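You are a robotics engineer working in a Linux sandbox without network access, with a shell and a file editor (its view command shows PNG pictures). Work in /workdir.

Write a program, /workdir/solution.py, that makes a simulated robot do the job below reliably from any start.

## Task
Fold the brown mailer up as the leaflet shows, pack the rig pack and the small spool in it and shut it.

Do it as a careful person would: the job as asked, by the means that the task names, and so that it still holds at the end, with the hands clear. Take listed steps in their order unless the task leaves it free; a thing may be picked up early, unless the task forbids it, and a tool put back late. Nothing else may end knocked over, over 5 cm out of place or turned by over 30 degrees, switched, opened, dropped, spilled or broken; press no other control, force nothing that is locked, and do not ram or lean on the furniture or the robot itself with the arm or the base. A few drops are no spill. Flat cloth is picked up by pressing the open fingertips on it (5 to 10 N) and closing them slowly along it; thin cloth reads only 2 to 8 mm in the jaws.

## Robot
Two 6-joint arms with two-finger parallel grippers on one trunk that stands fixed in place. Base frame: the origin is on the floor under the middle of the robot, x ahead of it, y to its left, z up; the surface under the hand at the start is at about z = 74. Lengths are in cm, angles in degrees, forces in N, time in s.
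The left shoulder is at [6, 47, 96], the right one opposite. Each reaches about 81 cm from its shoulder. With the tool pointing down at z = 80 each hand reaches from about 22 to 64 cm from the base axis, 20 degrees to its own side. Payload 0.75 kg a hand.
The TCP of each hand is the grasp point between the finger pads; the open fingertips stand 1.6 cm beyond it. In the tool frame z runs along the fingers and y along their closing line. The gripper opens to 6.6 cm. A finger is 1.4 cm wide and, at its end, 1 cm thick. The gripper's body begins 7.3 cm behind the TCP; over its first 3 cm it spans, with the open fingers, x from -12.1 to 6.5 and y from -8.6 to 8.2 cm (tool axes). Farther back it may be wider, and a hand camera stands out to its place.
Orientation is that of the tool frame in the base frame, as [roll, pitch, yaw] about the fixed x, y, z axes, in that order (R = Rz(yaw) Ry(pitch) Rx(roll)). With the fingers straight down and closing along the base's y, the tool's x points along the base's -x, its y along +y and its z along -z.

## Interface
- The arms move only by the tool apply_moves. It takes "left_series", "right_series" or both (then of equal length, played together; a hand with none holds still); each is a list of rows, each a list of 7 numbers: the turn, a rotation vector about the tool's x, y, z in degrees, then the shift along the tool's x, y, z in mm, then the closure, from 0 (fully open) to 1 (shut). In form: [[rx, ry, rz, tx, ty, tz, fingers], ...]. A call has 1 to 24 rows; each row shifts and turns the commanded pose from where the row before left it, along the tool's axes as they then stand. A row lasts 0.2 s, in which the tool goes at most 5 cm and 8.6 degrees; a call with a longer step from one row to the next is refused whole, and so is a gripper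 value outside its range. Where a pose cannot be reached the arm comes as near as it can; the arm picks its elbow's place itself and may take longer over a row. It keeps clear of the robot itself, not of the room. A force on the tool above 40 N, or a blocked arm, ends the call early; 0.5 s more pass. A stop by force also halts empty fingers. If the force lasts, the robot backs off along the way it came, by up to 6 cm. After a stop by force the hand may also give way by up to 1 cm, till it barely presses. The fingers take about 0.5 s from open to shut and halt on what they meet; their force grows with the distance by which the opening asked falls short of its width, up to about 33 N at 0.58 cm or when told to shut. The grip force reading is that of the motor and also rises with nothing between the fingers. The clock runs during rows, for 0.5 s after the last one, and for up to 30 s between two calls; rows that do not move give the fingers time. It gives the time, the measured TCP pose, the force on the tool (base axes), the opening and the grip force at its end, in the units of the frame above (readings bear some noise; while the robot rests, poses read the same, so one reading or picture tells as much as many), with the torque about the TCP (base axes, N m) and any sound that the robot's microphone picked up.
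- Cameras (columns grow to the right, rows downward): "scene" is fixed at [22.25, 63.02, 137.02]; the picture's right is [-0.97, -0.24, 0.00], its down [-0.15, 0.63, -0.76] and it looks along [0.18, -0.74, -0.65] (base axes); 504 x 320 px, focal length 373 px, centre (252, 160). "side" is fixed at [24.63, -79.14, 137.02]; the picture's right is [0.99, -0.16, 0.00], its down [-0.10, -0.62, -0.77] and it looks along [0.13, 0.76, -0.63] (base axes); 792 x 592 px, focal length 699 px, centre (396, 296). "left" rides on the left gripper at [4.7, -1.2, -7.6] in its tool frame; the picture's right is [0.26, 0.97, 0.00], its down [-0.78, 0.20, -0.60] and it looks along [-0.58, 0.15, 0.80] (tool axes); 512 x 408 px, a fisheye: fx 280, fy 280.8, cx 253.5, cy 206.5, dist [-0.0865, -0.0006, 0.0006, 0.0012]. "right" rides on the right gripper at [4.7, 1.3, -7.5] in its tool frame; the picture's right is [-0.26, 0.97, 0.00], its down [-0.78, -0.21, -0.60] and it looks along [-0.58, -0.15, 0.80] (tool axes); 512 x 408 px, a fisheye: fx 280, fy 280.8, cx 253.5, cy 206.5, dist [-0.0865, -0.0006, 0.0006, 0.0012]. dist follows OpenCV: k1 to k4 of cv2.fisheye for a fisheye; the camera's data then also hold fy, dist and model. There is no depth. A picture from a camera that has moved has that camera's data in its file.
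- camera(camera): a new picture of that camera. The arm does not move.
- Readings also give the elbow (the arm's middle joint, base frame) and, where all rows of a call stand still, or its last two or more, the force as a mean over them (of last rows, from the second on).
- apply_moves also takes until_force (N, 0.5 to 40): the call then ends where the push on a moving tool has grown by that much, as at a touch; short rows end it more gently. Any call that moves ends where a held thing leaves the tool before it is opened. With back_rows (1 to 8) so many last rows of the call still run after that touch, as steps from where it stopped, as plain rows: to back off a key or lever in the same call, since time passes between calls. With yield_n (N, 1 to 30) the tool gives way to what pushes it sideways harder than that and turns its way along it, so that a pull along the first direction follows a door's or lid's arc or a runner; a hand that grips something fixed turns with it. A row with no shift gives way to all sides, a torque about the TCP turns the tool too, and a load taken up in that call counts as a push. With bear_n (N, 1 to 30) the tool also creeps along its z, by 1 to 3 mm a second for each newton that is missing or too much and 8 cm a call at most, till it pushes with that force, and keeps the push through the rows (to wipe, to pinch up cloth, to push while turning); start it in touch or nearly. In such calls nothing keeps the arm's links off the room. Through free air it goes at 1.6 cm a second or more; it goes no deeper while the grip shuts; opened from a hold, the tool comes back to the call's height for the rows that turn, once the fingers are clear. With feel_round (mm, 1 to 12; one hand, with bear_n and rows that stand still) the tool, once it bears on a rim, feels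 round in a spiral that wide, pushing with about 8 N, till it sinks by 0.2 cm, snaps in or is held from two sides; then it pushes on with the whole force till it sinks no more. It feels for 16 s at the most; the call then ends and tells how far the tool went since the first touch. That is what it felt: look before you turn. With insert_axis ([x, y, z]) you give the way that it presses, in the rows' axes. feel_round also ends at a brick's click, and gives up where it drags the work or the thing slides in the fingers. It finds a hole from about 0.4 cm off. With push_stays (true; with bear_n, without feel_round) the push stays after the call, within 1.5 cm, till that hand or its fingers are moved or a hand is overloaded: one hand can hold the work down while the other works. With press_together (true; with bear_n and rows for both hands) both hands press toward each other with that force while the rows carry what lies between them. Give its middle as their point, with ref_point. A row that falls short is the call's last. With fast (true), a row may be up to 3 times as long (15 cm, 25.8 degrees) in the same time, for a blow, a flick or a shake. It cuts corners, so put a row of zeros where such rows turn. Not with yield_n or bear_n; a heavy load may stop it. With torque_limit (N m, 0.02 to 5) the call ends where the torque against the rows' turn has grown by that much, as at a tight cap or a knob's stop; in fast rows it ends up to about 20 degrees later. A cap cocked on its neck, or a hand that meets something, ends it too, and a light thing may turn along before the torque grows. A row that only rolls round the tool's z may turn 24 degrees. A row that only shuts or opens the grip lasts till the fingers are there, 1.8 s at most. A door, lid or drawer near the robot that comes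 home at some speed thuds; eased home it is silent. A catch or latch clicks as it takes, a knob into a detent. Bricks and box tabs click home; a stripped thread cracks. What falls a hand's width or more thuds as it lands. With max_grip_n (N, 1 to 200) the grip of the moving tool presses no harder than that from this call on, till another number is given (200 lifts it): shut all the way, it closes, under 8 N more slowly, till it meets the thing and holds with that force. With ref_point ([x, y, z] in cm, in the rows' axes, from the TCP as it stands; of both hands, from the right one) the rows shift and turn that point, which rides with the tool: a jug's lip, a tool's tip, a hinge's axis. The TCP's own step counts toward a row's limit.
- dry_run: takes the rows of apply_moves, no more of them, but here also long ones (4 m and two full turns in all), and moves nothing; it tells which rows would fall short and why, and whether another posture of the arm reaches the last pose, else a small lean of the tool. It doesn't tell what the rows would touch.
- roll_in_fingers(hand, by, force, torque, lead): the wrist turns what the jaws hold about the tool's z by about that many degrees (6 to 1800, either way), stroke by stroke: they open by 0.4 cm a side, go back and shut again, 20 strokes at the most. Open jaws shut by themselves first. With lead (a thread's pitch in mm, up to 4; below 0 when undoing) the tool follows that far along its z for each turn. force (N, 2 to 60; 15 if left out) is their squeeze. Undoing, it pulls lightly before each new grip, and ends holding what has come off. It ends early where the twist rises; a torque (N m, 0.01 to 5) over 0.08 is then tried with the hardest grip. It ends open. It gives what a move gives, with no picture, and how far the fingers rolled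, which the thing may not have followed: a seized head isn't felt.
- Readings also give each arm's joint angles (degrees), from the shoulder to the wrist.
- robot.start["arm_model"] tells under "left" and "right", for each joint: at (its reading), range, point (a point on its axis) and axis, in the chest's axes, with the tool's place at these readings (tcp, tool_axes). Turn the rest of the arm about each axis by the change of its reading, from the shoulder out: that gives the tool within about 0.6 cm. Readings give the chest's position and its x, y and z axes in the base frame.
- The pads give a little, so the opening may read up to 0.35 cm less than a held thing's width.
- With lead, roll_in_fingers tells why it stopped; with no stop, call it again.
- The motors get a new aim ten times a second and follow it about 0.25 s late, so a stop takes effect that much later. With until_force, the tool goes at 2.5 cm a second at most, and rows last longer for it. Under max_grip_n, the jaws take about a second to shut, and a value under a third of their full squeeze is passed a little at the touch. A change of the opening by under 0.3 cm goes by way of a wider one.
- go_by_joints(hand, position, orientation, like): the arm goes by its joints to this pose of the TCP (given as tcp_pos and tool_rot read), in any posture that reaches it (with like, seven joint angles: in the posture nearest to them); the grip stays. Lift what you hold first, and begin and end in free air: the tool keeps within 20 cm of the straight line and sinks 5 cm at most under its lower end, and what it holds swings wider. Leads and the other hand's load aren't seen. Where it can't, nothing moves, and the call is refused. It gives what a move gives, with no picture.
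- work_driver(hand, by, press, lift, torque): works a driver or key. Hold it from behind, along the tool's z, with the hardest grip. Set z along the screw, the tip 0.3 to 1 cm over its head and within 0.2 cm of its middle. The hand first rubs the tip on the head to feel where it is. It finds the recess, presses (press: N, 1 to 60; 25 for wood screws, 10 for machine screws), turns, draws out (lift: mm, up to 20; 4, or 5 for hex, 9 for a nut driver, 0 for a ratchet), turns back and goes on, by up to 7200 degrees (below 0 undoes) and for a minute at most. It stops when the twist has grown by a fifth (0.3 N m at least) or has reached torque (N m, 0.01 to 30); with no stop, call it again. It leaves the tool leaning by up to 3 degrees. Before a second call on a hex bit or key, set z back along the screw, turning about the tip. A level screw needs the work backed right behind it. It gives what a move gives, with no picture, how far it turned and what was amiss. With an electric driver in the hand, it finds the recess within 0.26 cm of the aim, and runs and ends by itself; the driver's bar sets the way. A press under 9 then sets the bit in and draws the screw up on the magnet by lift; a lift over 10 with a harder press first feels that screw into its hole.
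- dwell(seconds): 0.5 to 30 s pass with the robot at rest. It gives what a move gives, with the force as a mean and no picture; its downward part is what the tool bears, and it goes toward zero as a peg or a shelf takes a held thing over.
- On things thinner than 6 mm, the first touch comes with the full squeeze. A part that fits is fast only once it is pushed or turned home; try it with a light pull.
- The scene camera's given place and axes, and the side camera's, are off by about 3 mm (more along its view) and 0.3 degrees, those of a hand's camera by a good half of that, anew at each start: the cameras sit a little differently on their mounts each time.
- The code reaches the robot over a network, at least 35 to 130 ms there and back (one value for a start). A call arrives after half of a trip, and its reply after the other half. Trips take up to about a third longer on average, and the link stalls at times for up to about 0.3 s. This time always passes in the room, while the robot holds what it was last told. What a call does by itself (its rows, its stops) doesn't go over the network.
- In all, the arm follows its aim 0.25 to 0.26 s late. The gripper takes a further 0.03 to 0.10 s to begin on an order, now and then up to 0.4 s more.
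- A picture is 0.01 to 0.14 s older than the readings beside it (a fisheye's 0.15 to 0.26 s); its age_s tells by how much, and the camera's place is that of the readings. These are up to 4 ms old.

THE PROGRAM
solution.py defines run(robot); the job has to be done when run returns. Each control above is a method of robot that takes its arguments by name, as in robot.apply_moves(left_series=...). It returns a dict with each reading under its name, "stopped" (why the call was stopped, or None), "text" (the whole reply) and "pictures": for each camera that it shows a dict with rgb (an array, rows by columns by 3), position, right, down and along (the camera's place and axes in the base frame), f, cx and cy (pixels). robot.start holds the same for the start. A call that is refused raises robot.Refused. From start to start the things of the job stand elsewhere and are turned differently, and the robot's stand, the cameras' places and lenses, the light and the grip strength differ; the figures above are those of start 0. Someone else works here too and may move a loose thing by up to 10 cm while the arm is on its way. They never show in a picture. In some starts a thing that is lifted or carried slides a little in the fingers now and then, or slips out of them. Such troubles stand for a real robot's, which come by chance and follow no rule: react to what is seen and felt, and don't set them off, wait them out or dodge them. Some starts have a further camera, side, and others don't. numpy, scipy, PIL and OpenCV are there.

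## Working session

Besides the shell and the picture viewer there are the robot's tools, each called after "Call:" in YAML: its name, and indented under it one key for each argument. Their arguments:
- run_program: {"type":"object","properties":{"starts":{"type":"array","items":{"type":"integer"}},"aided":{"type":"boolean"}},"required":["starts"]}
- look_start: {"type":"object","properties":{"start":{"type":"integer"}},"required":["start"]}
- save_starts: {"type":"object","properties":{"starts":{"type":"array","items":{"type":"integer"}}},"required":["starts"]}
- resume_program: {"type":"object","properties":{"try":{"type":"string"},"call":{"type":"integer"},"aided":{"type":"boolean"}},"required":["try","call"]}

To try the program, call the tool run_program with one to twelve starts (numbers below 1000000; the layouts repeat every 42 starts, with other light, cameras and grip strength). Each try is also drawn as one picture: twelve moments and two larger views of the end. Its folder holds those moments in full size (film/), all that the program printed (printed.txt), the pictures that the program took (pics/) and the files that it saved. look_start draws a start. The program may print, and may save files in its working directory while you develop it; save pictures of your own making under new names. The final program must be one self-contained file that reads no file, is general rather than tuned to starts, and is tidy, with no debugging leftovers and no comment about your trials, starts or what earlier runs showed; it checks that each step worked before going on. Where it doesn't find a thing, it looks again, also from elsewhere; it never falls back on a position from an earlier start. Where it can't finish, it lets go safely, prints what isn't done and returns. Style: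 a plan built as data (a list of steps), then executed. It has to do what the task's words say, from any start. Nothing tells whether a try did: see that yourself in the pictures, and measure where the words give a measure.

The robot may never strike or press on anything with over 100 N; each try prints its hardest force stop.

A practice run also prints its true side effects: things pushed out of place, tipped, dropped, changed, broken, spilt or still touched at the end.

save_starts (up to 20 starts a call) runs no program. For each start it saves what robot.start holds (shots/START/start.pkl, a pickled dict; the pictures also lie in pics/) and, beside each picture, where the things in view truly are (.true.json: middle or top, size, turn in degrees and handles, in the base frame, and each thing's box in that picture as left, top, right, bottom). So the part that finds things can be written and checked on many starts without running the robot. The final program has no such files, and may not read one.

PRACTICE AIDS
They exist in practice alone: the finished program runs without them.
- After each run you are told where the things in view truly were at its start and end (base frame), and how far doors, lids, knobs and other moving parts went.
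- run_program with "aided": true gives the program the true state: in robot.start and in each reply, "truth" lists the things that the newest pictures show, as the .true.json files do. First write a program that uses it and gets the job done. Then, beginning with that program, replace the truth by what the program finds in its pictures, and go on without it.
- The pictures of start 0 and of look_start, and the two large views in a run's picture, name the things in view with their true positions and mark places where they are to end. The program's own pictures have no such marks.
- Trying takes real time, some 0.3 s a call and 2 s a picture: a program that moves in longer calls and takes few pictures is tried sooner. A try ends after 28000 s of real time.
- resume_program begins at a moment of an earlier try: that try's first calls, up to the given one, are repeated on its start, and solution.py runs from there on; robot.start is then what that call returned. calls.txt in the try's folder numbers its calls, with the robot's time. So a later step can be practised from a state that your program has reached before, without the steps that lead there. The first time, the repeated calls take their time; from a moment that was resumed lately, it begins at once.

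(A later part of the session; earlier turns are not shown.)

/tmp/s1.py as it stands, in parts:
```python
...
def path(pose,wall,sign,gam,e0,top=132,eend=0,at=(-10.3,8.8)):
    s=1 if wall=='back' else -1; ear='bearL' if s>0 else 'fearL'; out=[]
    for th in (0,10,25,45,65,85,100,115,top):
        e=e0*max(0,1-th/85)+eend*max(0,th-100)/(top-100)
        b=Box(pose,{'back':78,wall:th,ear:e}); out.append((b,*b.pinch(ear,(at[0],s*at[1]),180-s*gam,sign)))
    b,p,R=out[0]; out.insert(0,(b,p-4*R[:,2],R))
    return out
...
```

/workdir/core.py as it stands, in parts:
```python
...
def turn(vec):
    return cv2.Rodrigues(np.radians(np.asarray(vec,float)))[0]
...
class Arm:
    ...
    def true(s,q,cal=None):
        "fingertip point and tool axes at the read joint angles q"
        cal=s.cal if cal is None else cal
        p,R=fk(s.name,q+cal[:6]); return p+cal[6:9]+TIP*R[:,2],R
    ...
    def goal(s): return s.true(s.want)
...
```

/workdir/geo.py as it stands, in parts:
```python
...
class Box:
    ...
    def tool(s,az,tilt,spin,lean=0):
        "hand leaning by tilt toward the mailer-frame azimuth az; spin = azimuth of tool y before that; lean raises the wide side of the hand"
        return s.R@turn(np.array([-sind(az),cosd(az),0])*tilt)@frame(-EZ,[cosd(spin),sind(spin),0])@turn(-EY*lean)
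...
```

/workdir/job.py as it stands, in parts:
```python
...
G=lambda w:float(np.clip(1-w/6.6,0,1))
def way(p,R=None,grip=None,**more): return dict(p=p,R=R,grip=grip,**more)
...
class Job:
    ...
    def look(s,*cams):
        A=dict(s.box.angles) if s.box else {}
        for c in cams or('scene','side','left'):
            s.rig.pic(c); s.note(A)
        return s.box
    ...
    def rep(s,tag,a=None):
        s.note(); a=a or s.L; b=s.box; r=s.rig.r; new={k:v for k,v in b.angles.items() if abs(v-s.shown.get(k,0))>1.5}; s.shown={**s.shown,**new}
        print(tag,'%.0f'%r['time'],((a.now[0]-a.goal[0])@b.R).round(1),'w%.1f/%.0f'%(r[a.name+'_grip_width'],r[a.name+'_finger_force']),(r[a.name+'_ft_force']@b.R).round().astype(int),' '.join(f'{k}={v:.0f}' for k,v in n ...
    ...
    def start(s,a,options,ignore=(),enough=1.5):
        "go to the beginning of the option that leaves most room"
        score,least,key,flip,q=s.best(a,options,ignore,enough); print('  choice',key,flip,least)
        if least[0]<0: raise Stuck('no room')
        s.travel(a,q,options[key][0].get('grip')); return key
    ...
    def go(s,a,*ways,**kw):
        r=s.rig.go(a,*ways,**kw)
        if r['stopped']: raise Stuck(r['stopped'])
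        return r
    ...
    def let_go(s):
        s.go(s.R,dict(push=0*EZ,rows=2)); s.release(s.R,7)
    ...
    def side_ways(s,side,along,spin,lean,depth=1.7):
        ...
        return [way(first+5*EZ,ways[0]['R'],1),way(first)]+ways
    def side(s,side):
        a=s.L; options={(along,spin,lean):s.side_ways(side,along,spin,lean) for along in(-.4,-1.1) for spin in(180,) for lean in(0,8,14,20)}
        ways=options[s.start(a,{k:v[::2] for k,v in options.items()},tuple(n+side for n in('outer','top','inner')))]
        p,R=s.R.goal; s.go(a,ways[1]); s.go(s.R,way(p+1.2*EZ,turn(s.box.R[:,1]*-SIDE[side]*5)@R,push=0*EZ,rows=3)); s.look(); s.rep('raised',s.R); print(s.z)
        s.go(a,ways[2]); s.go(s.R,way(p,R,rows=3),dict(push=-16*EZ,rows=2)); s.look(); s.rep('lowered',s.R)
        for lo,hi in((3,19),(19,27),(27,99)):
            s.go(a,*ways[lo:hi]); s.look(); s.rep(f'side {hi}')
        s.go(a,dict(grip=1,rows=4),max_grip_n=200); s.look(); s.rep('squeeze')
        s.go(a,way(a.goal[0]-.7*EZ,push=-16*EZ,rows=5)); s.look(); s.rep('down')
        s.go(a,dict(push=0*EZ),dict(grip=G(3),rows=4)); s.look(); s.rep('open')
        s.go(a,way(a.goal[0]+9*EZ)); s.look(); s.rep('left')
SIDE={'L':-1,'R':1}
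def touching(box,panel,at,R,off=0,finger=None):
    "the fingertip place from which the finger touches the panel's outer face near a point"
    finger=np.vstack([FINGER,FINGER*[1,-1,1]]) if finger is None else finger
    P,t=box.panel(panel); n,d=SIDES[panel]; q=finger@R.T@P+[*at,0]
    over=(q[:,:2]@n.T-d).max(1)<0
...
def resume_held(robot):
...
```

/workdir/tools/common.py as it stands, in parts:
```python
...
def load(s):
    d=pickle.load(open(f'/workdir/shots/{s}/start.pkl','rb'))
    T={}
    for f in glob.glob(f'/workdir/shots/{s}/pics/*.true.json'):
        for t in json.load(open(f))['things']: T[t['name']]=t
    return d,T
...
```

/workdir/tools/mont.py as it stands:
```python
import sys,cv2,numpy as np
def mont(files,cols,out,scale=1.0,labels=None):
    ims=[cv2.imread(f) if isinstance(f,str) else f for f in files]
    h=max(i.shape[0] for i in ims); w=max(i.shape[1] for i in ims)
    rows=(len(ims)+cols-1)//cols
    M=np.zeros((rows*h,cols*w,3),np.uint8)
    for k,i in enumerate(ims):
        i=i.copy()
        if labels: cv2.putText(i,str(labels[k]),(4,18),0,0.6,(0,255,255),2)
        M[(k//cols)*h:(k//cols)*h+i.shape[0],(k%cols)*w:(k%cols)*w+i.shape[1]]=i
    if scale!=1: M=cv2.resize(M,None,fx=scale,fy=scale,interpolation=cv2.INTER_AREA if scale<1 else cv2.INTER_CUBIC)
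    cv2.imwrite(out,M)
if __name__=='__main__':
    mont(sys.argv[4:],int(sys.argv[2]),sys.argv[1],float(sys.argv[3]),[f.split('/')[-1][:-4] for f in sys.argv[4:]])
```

View /workdir/view/a.png

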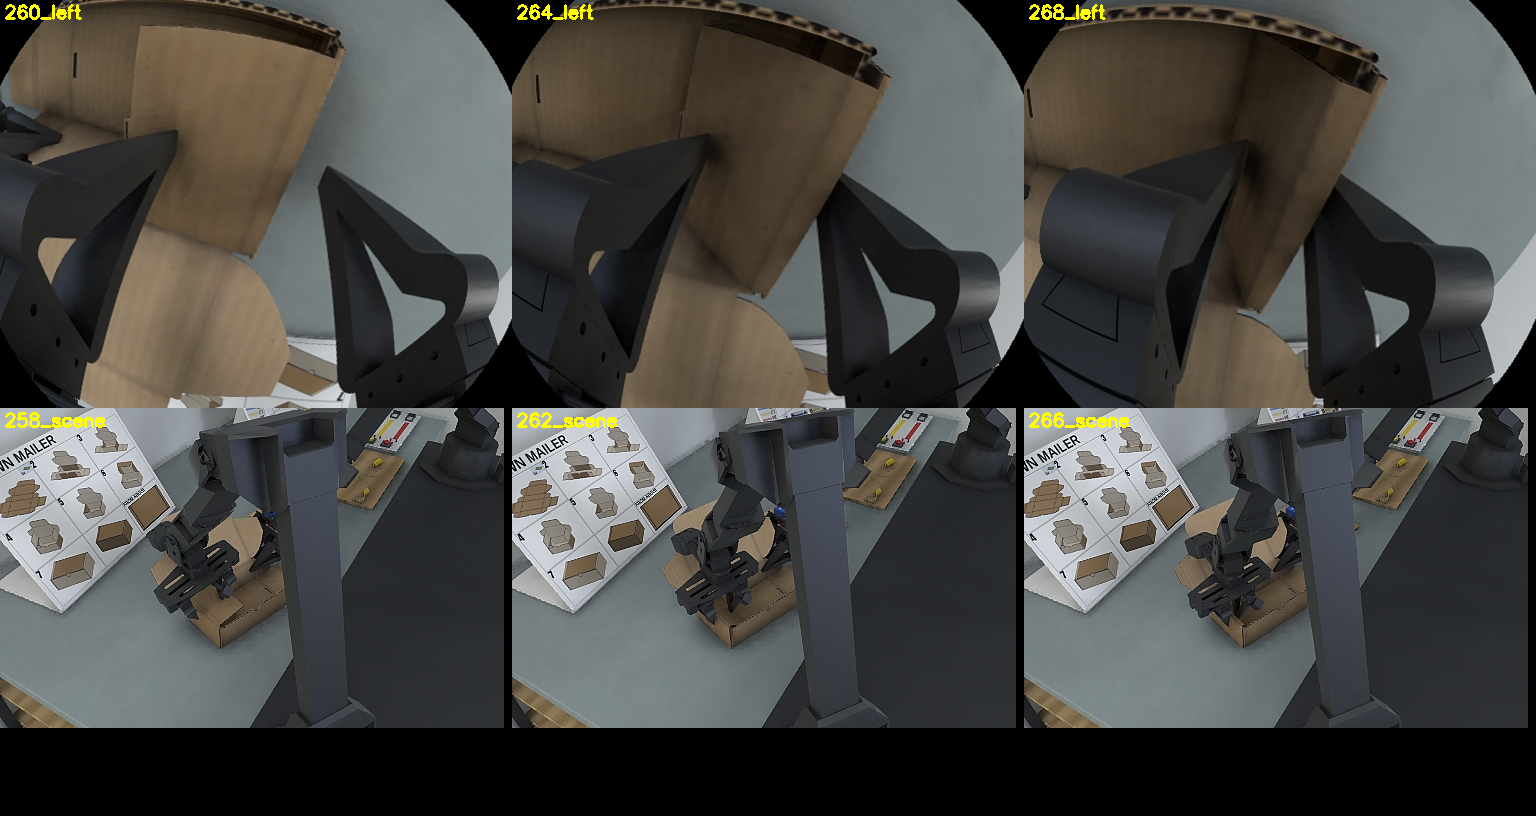

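View /workdir/view/b.png

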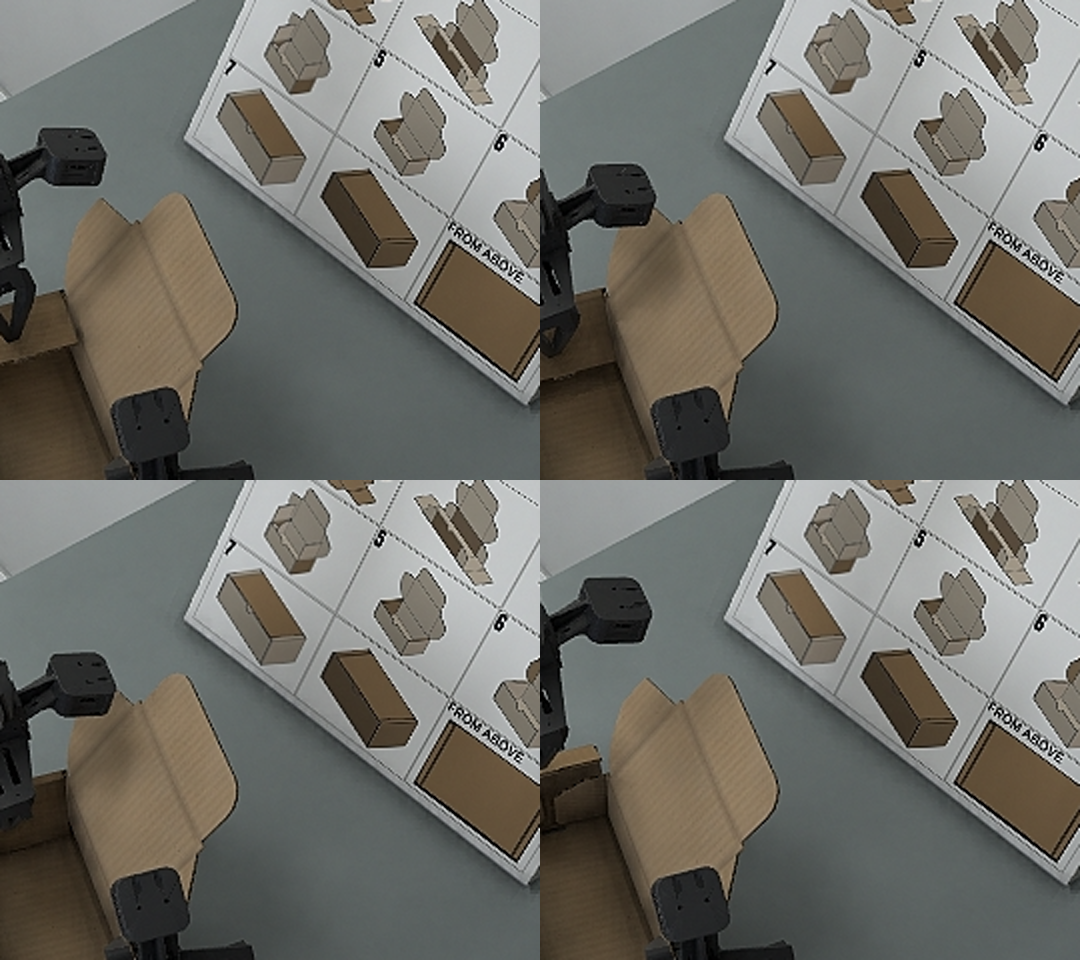

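```bash
cd /workdir
python - <<'E'
import re
s=open('job.py').read()
a=s.index("    def side(s,side):"); b=s.index("SIDE={'L'")
s=s[:a]+'''    def side(s,side):
        a=s.L; options={(along,spin,lean):s.side_ways(side,along,spin,lean) for along in(-.4,-1.1) for spin in(180,) for lean in(0,8,14,20)}
        key=s.start(a,{k:v[::2] for k,v in options.items()},tuple(n+side for n in('outer','top','inner'))); ways=options[key]; box=s.box; sx=SIDE[side]
        p,R=s.R.goal; s.go(a,ways[1]); s.go(s.R,way(p+1.2*EZ,turn(s.box.R[:,1]*-SIDE[side]*5)@R,push=0*EZ,rows=3)); s.rep('raised',s.R)
        s.go(a,ways[2]); s.go(s.R,way(p,R,rows=3),dict(push=-16*EZ,rows=2)); s.rep('lowered',s.R)
        for lo,hi in((3,19),(19,27)):
            s.go(a,*ways[lo:hi]); s.rep(f'side {hi}')
        at=lambda w,z,tilt,g,**k:way(box.at(sx*(8.98-w/2),key[0],z),box.tool(90-90*sx,tilt,key[1],key[2]),g,**k)
        s.go(a,at(3.8,1.0,0,G(3.8),rows=3)); s.look('left'); s.rep('low')
        s.go(a,at(3,1.0,0,1,rows=4),max_grip_n=200); s.look('left'); s.rep('squeeze')
        for tilt in(6,12,0,-6,0,8,0):
            s.go(a,at(s.rig.r['left_grip_width'],1.0,tilt,1,rows=3)); s.look('left'); s.rep(f'tilt {tilt}')
        s.go(a,way(a.goal[0]-.3*EZ,push=-12*EZ,rows=5)); s.look(); s.rep('down')
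        s.go(a,dict(push=0*EZ),dict(grip=G(3),rows=4)); s.rep('open')
        s.go(a,way(a.goal[0]+9*EZ)); s.look(); s.rep('left')
'''+s[b:]
open('job.py','w').write(s)
E
cat > solution.py <<'E'
import sys; sys.path.insert(0,'/workdir')
from job import *
def run(robot):
    j=resume_held(robot); j.foot=62
    try:
        j.side('L')
    except Stuck as e: print('STUCK',e); j.look()
E
```

```text
(no output)
```

Call:
resume_program:
  try: "060_start13"
  call: 208
  aided: true

```text
start 13: the program ran to its end; ended at 355 s after 40 calls; force stops 0; side effects: post box back is still touched; post box right dust is still touched; post box right back ear is still touched; picture: runs/061_start13/film.png
truly, at the start (base frame, cm): brown mailer middle [37.4, 14.4, 74.1], turned -76.0 degrees; rig pack middle [43.8, -16.5, 75.7], turned -98.0 degrees; brown mailer inside top [37.7, 14.5, 74.3], turned -76.0 degrees; small spool middle [34.6, -15.1, 75.7], turned -98.0 degrees; order board middle [39.3, -15.8, 74.4], turned -98.0 degrees; brown mailer right inner wall middle [41.8, -3.2, 74.1], turned to -0.0 degrees (shut 90.0, open 0.0); brown mailer right wall top middle [41.0, -0.2, 74.1], turned to -0.0 degrees (shut 90.0, open 0.0); brown mailer right front ear middle [32.3, 2.0, 74.1], turned to -0.0 degrees (shut 90.0, open 0.0); brown mailer right outer wall middle [40.2, 3.0, 74.1], turned to -0.0 degrees (shut 90.0, open 0.0); brown mailer right back ear middle [47.7, 5.9, 74.1], turned to 0.0 degrees (shut 90.0, open 0.0); brown mailer front wall middle [29.6, 12.4, 74.1], turned to 0.0 degrees (shut 90.0, open 0.0); brown mailer left front ear middle [27.1, 22.8, 74.1], turned to -0.0 degrees (shut 90.0, open 0.0); brown mailer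 left outer wall middle [34.5, 25.8, 74.1], turned to -0.0 degrees (shut 90.0, open 0.0); brown mailer back wall middle [45.2, 16.3, 74.1], turned to -0.0 degrees (shut 90.0, open 0.0); yellow beaded hook middle [27.7, -35.8, 75.6], turned -82.0 degrees; brown mailer left wall top middle [33.7, 28.9, 74.1], turned to -0.0 degrees (shut 90.0, open 0.0)
truly, at the end (base frame, cm): brown mailer middle [34.9, 17.2, 74.2], turned -109.0 degrees; rig pack middle [43.8, -16.5, 75.7], turned -98.0 degrees; brown mailer inside top [35.3, 17.0, 74.3], turned -109.0 degrees; brown mailer right back ear middle [36.2, 5.3, 76.9], turned to 0.0 degrees (shut 90.0, open 0.0); brown mailer left wall top middle [37.7, 25.2, 80.0], turned to 79.0 degrees (shut 90.0, open 0.0); brown mailer right lid wing middle [38.9, 5.5, 84.4], turned to 22.6 degrees (shut 90.0, open 0.0); brown mailer right outer wall middle [31.0, 6.1, 74.2], turned to 0.8 degrees (shut 90.0, open 0.0); brown mailer left inner wall middle [37.6, 24.8, 77.3], turned to 100.2 degrees (shut 90.0, open 0.0); brown mailer left outer wall middle [37.8, 25.5, 77.1], turned to 89.6 degrees (shut 90.0, open 0.0); brown mailer back wall middle [39.8, 15.4, 77.1], turned to 89.8 degrees (shut 90.0, open 0.0); brown mailer left front ear middle [34.8, 26.2, 77.1], turned to 89.4 degrees (shut 90.0, open 0.0); brown mailer left lid wing middle [46.0, 23.6, 83.9], turned to 0.3 degrees (shut 90.0, open 0.0); brown mailer right wall top middle [29.9, 3.0, 74.2], turned to 0.9 degrees (shut 90.0, open 0.0); brown mailer lid middle [42.7, 14.4, 83.8], turned to -38.5 degrees (shut 90.0, open 0.0); brown mailer right front ear middle [25.8, 9.0, 76.9], turned to -13.2 degrees (shut 90.0, open 0.0); brown mailer right inner wall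 middle [28.9, 0.1, 74.4], turned to 0.7 degrees (shut 90.0, open 0.0)
truly, parts that move: brown mailer right inner wall turns from 90 (shut) to 0 (open) degrees: -0 at the start, -0 to 0.7 on the way, 0.7 at the end; brown mailer right wall top turns from 90 (shut) to 0 (open) degrees: -0 at the start, -0.2 to 1 on the way, 0.9 at the end; brown mailer right front ear turns from 90 (shut) to 0 (open) degrees: -0 at the start, -13.3 to -0 on the way, -13.2 at the end; brown mailer right outer wall turns from 90 (shut) to 0 (open) degrees: -0 at the start, -0 to 2.8 on the way, 0.8 at the end; brown mailer right back ear turns from 90 (shut) to 0 (open) degrees: 0 at the start, -1.2 to 0.9 on the way, 0 at the end; brown mailer front wall turns from 90 (shut) to 0 (open) degrees: 0 at the start, 0 to 92.8 on the way, 85.7 at the end; brown mailer left front ear turns from 90 (shut) to 0 (open) degrees: -0 at the start, -13.3 to 140.6 on the way, 89.4 at the end; brown mailer left outer wall turns from 90 (shut) to 0 (open) degrees: -0 at the start, -0 to 90.4 on the way, 89.6 at the end
resumed 317 [-0.3 -0.6 -1.2] w0.0/17 [ 0  0 -3] wingR=23 back=90 lid=-40 front=88 fearR=-13 fearL=81 bearL=89 [  35.1   17.2 -109. ] 
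  choice (-0.4, 180, 8) False (1.9, 'lid')
raised 326 [ 0.1  0.  -0.2] w0.3/22 [-4  1 -2] outerR=3 back=86 [  35.2   17.3 -109. ] TILT 6
lowered 328 [0.1 0.  0. ] w0.3/21 [-3  0 12] outerR=1 back=90 innerL=4 topL=5 outerL=9 [  35.1   17.1 -109. ] 
side 19 333 [-0.   0.2  0.1] w5.5/0 [-1  1  4] front=84 fearL=90 innerL=12 topL=72 outerL=90 [  35.    17.1 -109. ] 
side 27 335 [0.2 0.3 0.2] w4.0/0 [ 0 -3  4] innerL=36 topL=94 outerL=88 [  35.    17.1 -109. ] 
low 336 [0.1 0.1 0.3] w3.8/0 [-1 -3  6] innerL=54 [  35.    17.1 -109. ] 
squeeze 338 [-0.8  0.2  0.1] w0.9/21 [-8  2  1] front=86 innerL=110 topL=70 outerL=90 [  35.   17. -109.] 
tilt 6 339 [0.5 0.1 0.1] w1.3/21 [ 7  5 -2] innerL=108 topL=67 [  35.   17. -109.] 
tilt 12 341 [0.5 0.1 0.2] w1.8/21 [6 1 4] innerL=105 topL=65 [  35.    17.1 -109. ] 
tilt 0 342 [-0.2  0.1  0.1] w0.9/21 [-3 -3  2] innerL=110 topL=70 [  35.    17.1 -109. ] 
tilt -6 344 [0.  0.2 0.1] w1.3/22 [-4 -5  5] innerL=101 topL=79 [  35.    17.1 -109. ] 
tilt 0 346 [0.1 0.1 0.1] w0.9/21 [ 0  2 -2] innerL=104 topL=76 [  35.    17.1 -109. ] 
tilt 8 347 [0.5 0.1 0.1] w1.5/21 [ 7  5 -4] lid=-39 innerL=105 topL=74 [  34.9   17.2 -109. ] 
tilt 0 349 [-0.1  0.1  0.1] w0.9/21 [-2 -4  3] innerL=101 topL=79 [  34.9   17.2 -109. ] 
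down 351 [-0.1  0.1  0.3] w0.9/21 [-1 -2 13]  [  34.9   17.2 -109. ] 
open 353 [ 0.1 -0.1 -0. ] w3.0/0 [0 0 2]  [  34.9   17.2 -109. ] 
left 354 [-0.2  0.1 -0.2] w3.0/0 [-1  0 -1]  [  34.9   17.2 -109. ]
```

```bash
cd /workdir; P=runs/061_start13/pics; ls $P | grep png | tail -8 | tr '\n' ' '; python tools/mont.py view/a.png 2 1.3 $(ls $P/*left.png | tail -2); grep -i -n "click\|sound\|heard" -r runs/*/printed.txt | head; tail -3 runs/061_start13/calls.txt
```

```text
278_left.png 280_left.png 282_scene.png 283_side.png 284_left.png 287_scene.png 288_side.png 289_left.png 246 354.5 s camera
247 354.6 s camera
248 354.7 s camera
```

View /workdir/view/a.png

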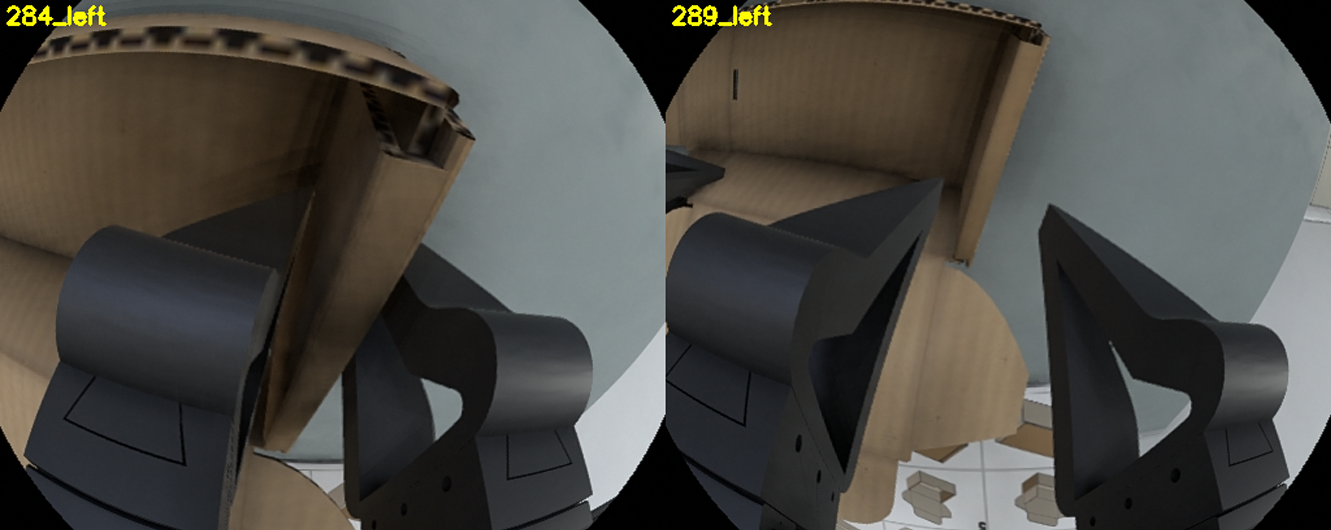

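```bash
cd /workdir && cat > solution.py <<'E'
import sys; sys.path.insert(0,'/workdir')
from job import *
def run(robot):
    j=resume_held(robot); j.foot=62; a=j.L; box=j.box
    try:
        R=box.tool(180,0,180,8); p=box.at(-8.45,-.5,6.15)
        j.go(a,way(p+2*EZ,R,1),way(p+.5*EZ,R,1))
        for F in (8,16,24,30):
            r=j.go(a,way(p,R,1,push=-F*EZ,rows=3),dict(rows=3)); j.rep(f'press {F}')
        print(r['text'][:60],[k for k in r if not k.startswith(('left','right'))])
        j.go(a,way(p+.3*EZ,push=0*EZ,rows=2),way(p+5*EZ)); j.look(); j.rep('left')
        j.let_go(); j.look(); j.rep('free')
    except Stuck as e: print('STUCK',e); j.look()
E
```

```text
(no output)
```

Call:
resume_program:
  try: "061_start13"
  call: 248
  aided: true

```text
start 13: the program ran to its end; ended at 372 s after 21 calls; force stops 0; side effects: none; picture: runs/062_start13/film.png
truly, at the start (base frame, cm): brown mailer middle [37.4, 14.4, 74.1], turned -76.0 degrees; rig pack middle [43.8, -16.5, 75.7], turned -98.0 degrees; brown mailer inside top [37.7, 14.5, 74.3], turned -76.0 degrees; small spool middle [34.6, -15.1, 75.7], turned -98.0 degrees; order board middle [39.3, -15.8, 74.4], turned -98.0 degrees; brown mailer right inner wall middle [41.8, -3.2, 74.1], turned to -0.0 degrees (shut 90.0, open 0.0); brown mailer right wall top middle [41.0, -0.2, 74.1], turned to -0.0 degrees (shut 90.0, open 0.0); brown mailer right front ear middle [32.3, 2.0, 74.1], turned to -0.0 degrees (shut 90.0, open 0.0); brown mailer right outer wall middle [40.2, 3.0, 74.1], turned to -0.0 degrees (shut 90.0, open 0.0); brown mailer right back ear middle [47.7, 5.9, 74.1], turned to 0.0 degrees (shut 90.0, open 0.0); brown mailer front wall middle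 [29.6, 12.4, 74.1], turned to 0.0 degrees (shut 90.0, open 0.0); brown mailer left front ear middle [27.1, 22.8, 74.1], turned to -0.0 degrees (shut 90.0, open 0.0); brown mailer left outer wall middle [34.5, 25.8, 74.1], turned to -0.0 degrees (shut 90.0, open 0.0); brown mailer back wall middle [45.2, 16.3, 74.1], turned to -0.0 degrees (shut 90.0, open 0.0); yellow beaded hook middle [27.7, -35.8, 75.6], turned -82.0 degrees; brown mailer left wall top middle [33.7, 28.9, 74.1], turned to -0.0 degrees (shut 90.0, open 0.0)
truly, at the end (base frame, cm): brown mailer middle [35.2, 17.2, 74.1], turned -107.0 degrees; rig pack middle [43.8, -16.5, 75.7], turned -98.0 degrees; brown mailer inside top [35.6, 17.1, 74.3], turned -107.0 degrees; small spool middle [34.6, -15.1, 75.7], turned -98.0 degrees; brown mailer right back ear middle [37.0, 5.4, 76.9], turned to 0.3 degrees (shut 90.0, open 0.0); brown mailer right lid wing middle [39.8, 5.6, 84.3], turned to 14.9 degrees (shut 90.0, open 0.0); brown mailer left wall top middle [37.7, 25.4, 79.9], turned to 91.4 degrees (shut 90.0, open 0.0); brown mailer right wall top middle [30.8, 2.9, 74.2], turned to 0.9 degrees (shut 90.0, open 0.0); brown mailer left lid wing middle [45.9, 24.2, 84.0], turned to 0.3 degrees (shut 90.0, open 0.0); brown mailer right inner wall middle [29.9, -0.1, 74.3], turned to 0.7 degrees (shut 90.0, open 0.0); brown mailer right outer wall middle [31.8, 6.0, 74.2], turned to 0.6 degrees (shut 90.0, open 0.0); brown mailer left inner wall middle [37.6, 25.0, 77.1], turned to 87.9 degrees (shut 90.0, open 0.0); brown mailer left outer wall middle [37.8, 25.7, 77.1], turned to 89.5 degrees (shut 90.0, open 0.0); brown mailer left front ear middle [34.7, 26.3, 77.1], turned to 89.4 degrees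 (shut 90.0, open 0.0); brown mailer left back ear middle [40.5, 24.5, 76.9], turned to 89.4 degrees (shut 90.0, open 0.0); brown mailer right front ear middle [26.5, 8.7, 76.9], turned to -13.2 degrees (shut 90.0, open 0.0)
truly, parts that move: brown mailer right inner wall turns from 90 (shut) to 0 (open) degrees: -0 at the start, -0 to 0.7 on the way, 0.7 at the end; brown mailer right wall top turns from 90 (shut) to 0 (open) degrees: -0 at the start, -0.2 to 1 on the way, 0.9 at the end; brown mailer right front ear turns from 90 (shut) to 0 (open) degrees: -0 at the start, -13.2 to -0 on the way, -13.2 at the end; brown mailer right outer wall turns from 90 (shut) to 0 (open) degrees: -0 at the start, -0 to 2.8 on the way, 0.6 at the end; brown mailer right back ear turns from 90 (shut) to 0 (open) degrees: 0 at the start, -0.1 to 0.9 on the way, 0.3 at the end; brown mailer front wall turns from 90 (shut) to 0 (open) degrees: 0 at the start, 0 to 87.7 on the way, 85.7 at the end; brown mailer left front ear turns from 90 (shut) to 0 (open) degrees: -0 at the start, -0 to 91.4 on the way, 89.4 at the end; brown mailer left outer wall turns from 90 (shut) to 0 (open) degrees: -0 at the start, -0 to 90.5 on the way, 89.5 at the end
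resumed 357 [-0.2 -0.7 -1.7] w3.0/0 [ 1  0 -3] topL=79 wingR=23 innerL=100 back=90 outerL=90 fearL=89 bearL=89 lid=-38 fearR=-13 [  34.9   17.2 -109. ] 
press 8 361 [ 0.1 -0.1  0.2] w0.0/17 [ 0 -1  4] front=86 [  34.9   17.1 -109. ] 
press 16 362 [ 0.1 -0.1  0.1] w0.0/17 [-1  0 10] topL=84 innerL=95 [  34.9   17.1 -109. ] 
press 24 364 [ 0.1 -0.1  0.1] w0.0/17 [ 2  2 15] topL=89 innerL=90 [  34.9   17.1 -110. ] 
press 30 366 [ 0.1 -0.   0.1] w0.0/17 [ 3  2 19] topL=91 innerL=88 [  34.9   17.1 -110. ] 
time: 366.2
left_tcp_pos: [36.95, 26.13, 81.81]
left_tool_ro ['stopped', 'text', 'time', 'chest position', 'chest axes', 'truth']
left 368 [-0.2  0.1 -0.1] w0.0/16 [ 0 -1 -2]  [  34.9   17.1 -109. ] 
free 372 [-0.1  0.2  0.1] w0.0/16 [ 1  0 -1] wingR=15 lid=-37 [  35.2   17.2 -107. ]
```

```bash
cd /workdir; tail -1 runs/062_start13/calls.txt; cat tools/common.py | head -30; cat tools/top.py; python - <<'E'
import json,glob,numpy as np
print(open(glob.glob('/workdir/shots/0/pics/*side*.true.json')[0] if glob.glob('/workdir/shots/0/pics/*side*.true.json') else glob.glob('/workdir/shots/0/*.true.json')[0]).read()[:700])
E
```

```text
269 371.9 s camera
import json,glob,pickle,numpy as np,cv2
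def load(s):
    d=pickle.load(open(f'/workdir/shots/{s}/start.pkl','rb'))
    T={}
    for f in glob.glob(f'/workdir/shots/{s}/pics/*.true.json'):
        for t in json.load(open(f))['things']: T[t['name']]=t
    return d,T
def project(c,P):
    R=np.array([c['right'],c['down'],c['along']]); q=(np.asarray(P)-np.array(c['position']))@R.T
    if c.get('model')=='fisheye':
        r=np.hypot(q[...,0],q[...,1])+1e-9; th=np.arctan2(r,q[...,2]); k=c['dist']; t2=th*th
        d=th*(1+t2*(k[0]+t2*(k[1]+t2*(k[2]+t2*k[3]))))/r
        return np.stack([c['cx']+c['f']*d*q[...,0],c['cy']+c['fy']*d*q[...,1]],-1)
    return np.stack([c['cx']+c['f']*q[...,0]/q[...,2],c['cy']+c['f']*q[...,1]/q[...,2]],-1)
def loadpic(path):
    c=json.load(open(path[:-4]+'.json')); c['rgb']=cv2.imread(path)[...,::-1].copy()
    for k in ('position','right','down','along'): c[k]=np.array(c[k])
    return c
import sys; sys.path.insert(0,'/workdir/tools'); sys.path.insert(0,'/workdir')
from common import *
import numpy as np, cv2
from core import OUT,turn
S=3.2; xs=np.arange(90,10,-1/S); ys=np.arange(60,-40,-1/S)
P=np.stack([*np.meshgrid(xs,ys,indexing='ij'),np.full((len(xs),len(ys)),74.)],-1)
tiles=[]
for s in map(int,sys.argv[2:]):
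    st,T=load(s); best=None
    for cam in('scene','side'):
        c=dict(st['pictures'][cam]); uv=project(c,P).astype(np.float32); im=cv2.remap(np.ascontiguousarray(c['rgb']),uv[...,0],uv[...,1],cv2.INTER_LINEAR)
        if best is None: best=im
        else:
            use=im.astype(int).sum(-1)>np.maximum(230,0); dark=best.astype(int).sum(-1)<230
            best[use&dark]=im[use&dark]
    px=lambda x,y:(int((60-y)*S),int((90-x)*S))
    for x in range(20,90,10): cv2.line(best,px(x,60),px(x,57),(255,0,0))
    cv2.line(best,px(18,60),px(18,-40),(255,0,0)); cv2.line(best,px(90,0),px(10,0),(0,0,255))
    m=T['brown mailer']; o=OUT@turn([0,0,m['yaw']])[:2,:2].T+m['centre'][:2]
    cv2.polylines(best,[np.array([px(*p) for p in o])],True,(255,255,0))
    cv2.putText(best,str(s),(3,14),0,.5,(255,0,255),2); tiles.append(best)
while len(tiles)%6: tiles.append(tiles[0]*0)
cv2.imwrite(sys.argv[1],np.vstack([np.hstack(tiles[i:i+6]) for i in range(0,len(tiles),6)])[...,::-1])
{"time_s": 0.0, "things": [{"name": "brown mailer", "centre": [35.6, 3.3, 74.1], "size": [17.6, 10.3, 0.3], "yaw": -72.0, "tilt": 0, "foot_top_z": [74.0, 74.3], "box": [322, 230, 436, 313]}, {"name": "rig pack", "centre": [41.0, -31.7, 75.7], "size": [5.0, 6.5, 1.7], "yaw": -92.0, "tilt": 0, "foot_top_z": [74.9, 76.6], "box": [438, 416, 505, 466]}, {"name": "brown mailer inside", "top": [36.0, 3.5, 74.3], "size": [13.2, 7.6], "yaw": -72.0}, {"name": "small spool", "centre": [31.7, -31.4, 75.7], "size": [5.4, 5.4, 1.7], "yaw": -92.0, "tilt": 0, "foot_top_z": [74.9, 76.6], "box": [362, 425, 412, 475]}, {"name": "brown mailer back wall", "centre": [43.3, 5.8, 74.1], "moves": "turns", "axis": [0
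```

```bash
cd /workdir && python - <<'E'
import sys; sys.path.insert(0,'tools')
from common import *
from core import turn
for s in range(42):
    st,T=load(s); m=T['brown mailer']; b=T.get('order board')
    c=np.array([[1,1],[1,-1],[-1,-1],[-1,1]])*np.array(b['size'][:2])/2@turn([0,0,b['yaw']])[:2,:2].T+b['centre'][:2]
    c=c[np.argsort(-c[:,1])][:2]; c=c[np.argsort(c[:,0])]
    print(s,'M %.0f %.0f %.0f'%(*m['centre'][:2],m['yaw']),'B',' '.join('(%.0f,%.0f)'%tuple(p) for p in c),'P %.0f %.0f S %.0f %.0f'%(*T['rig pack']['centre'][:2],*T['small spool']['centre'][:2]), 'side' in st['pictures'],end=' | ' if s%2==0 else '\n')
E
python tools/top.py view/a.png 5 12 16 23 33 36 40 41 27 21 0 13
```

```text
0 M 36 3 -72 B (27,-26) (47,-27) P 41 -32 S 32 -31 True | Traceback (most recent call last):
  File "<stdin>", line 6, in <module>
TypeError: 'NoneType' object is not subscriptable
```

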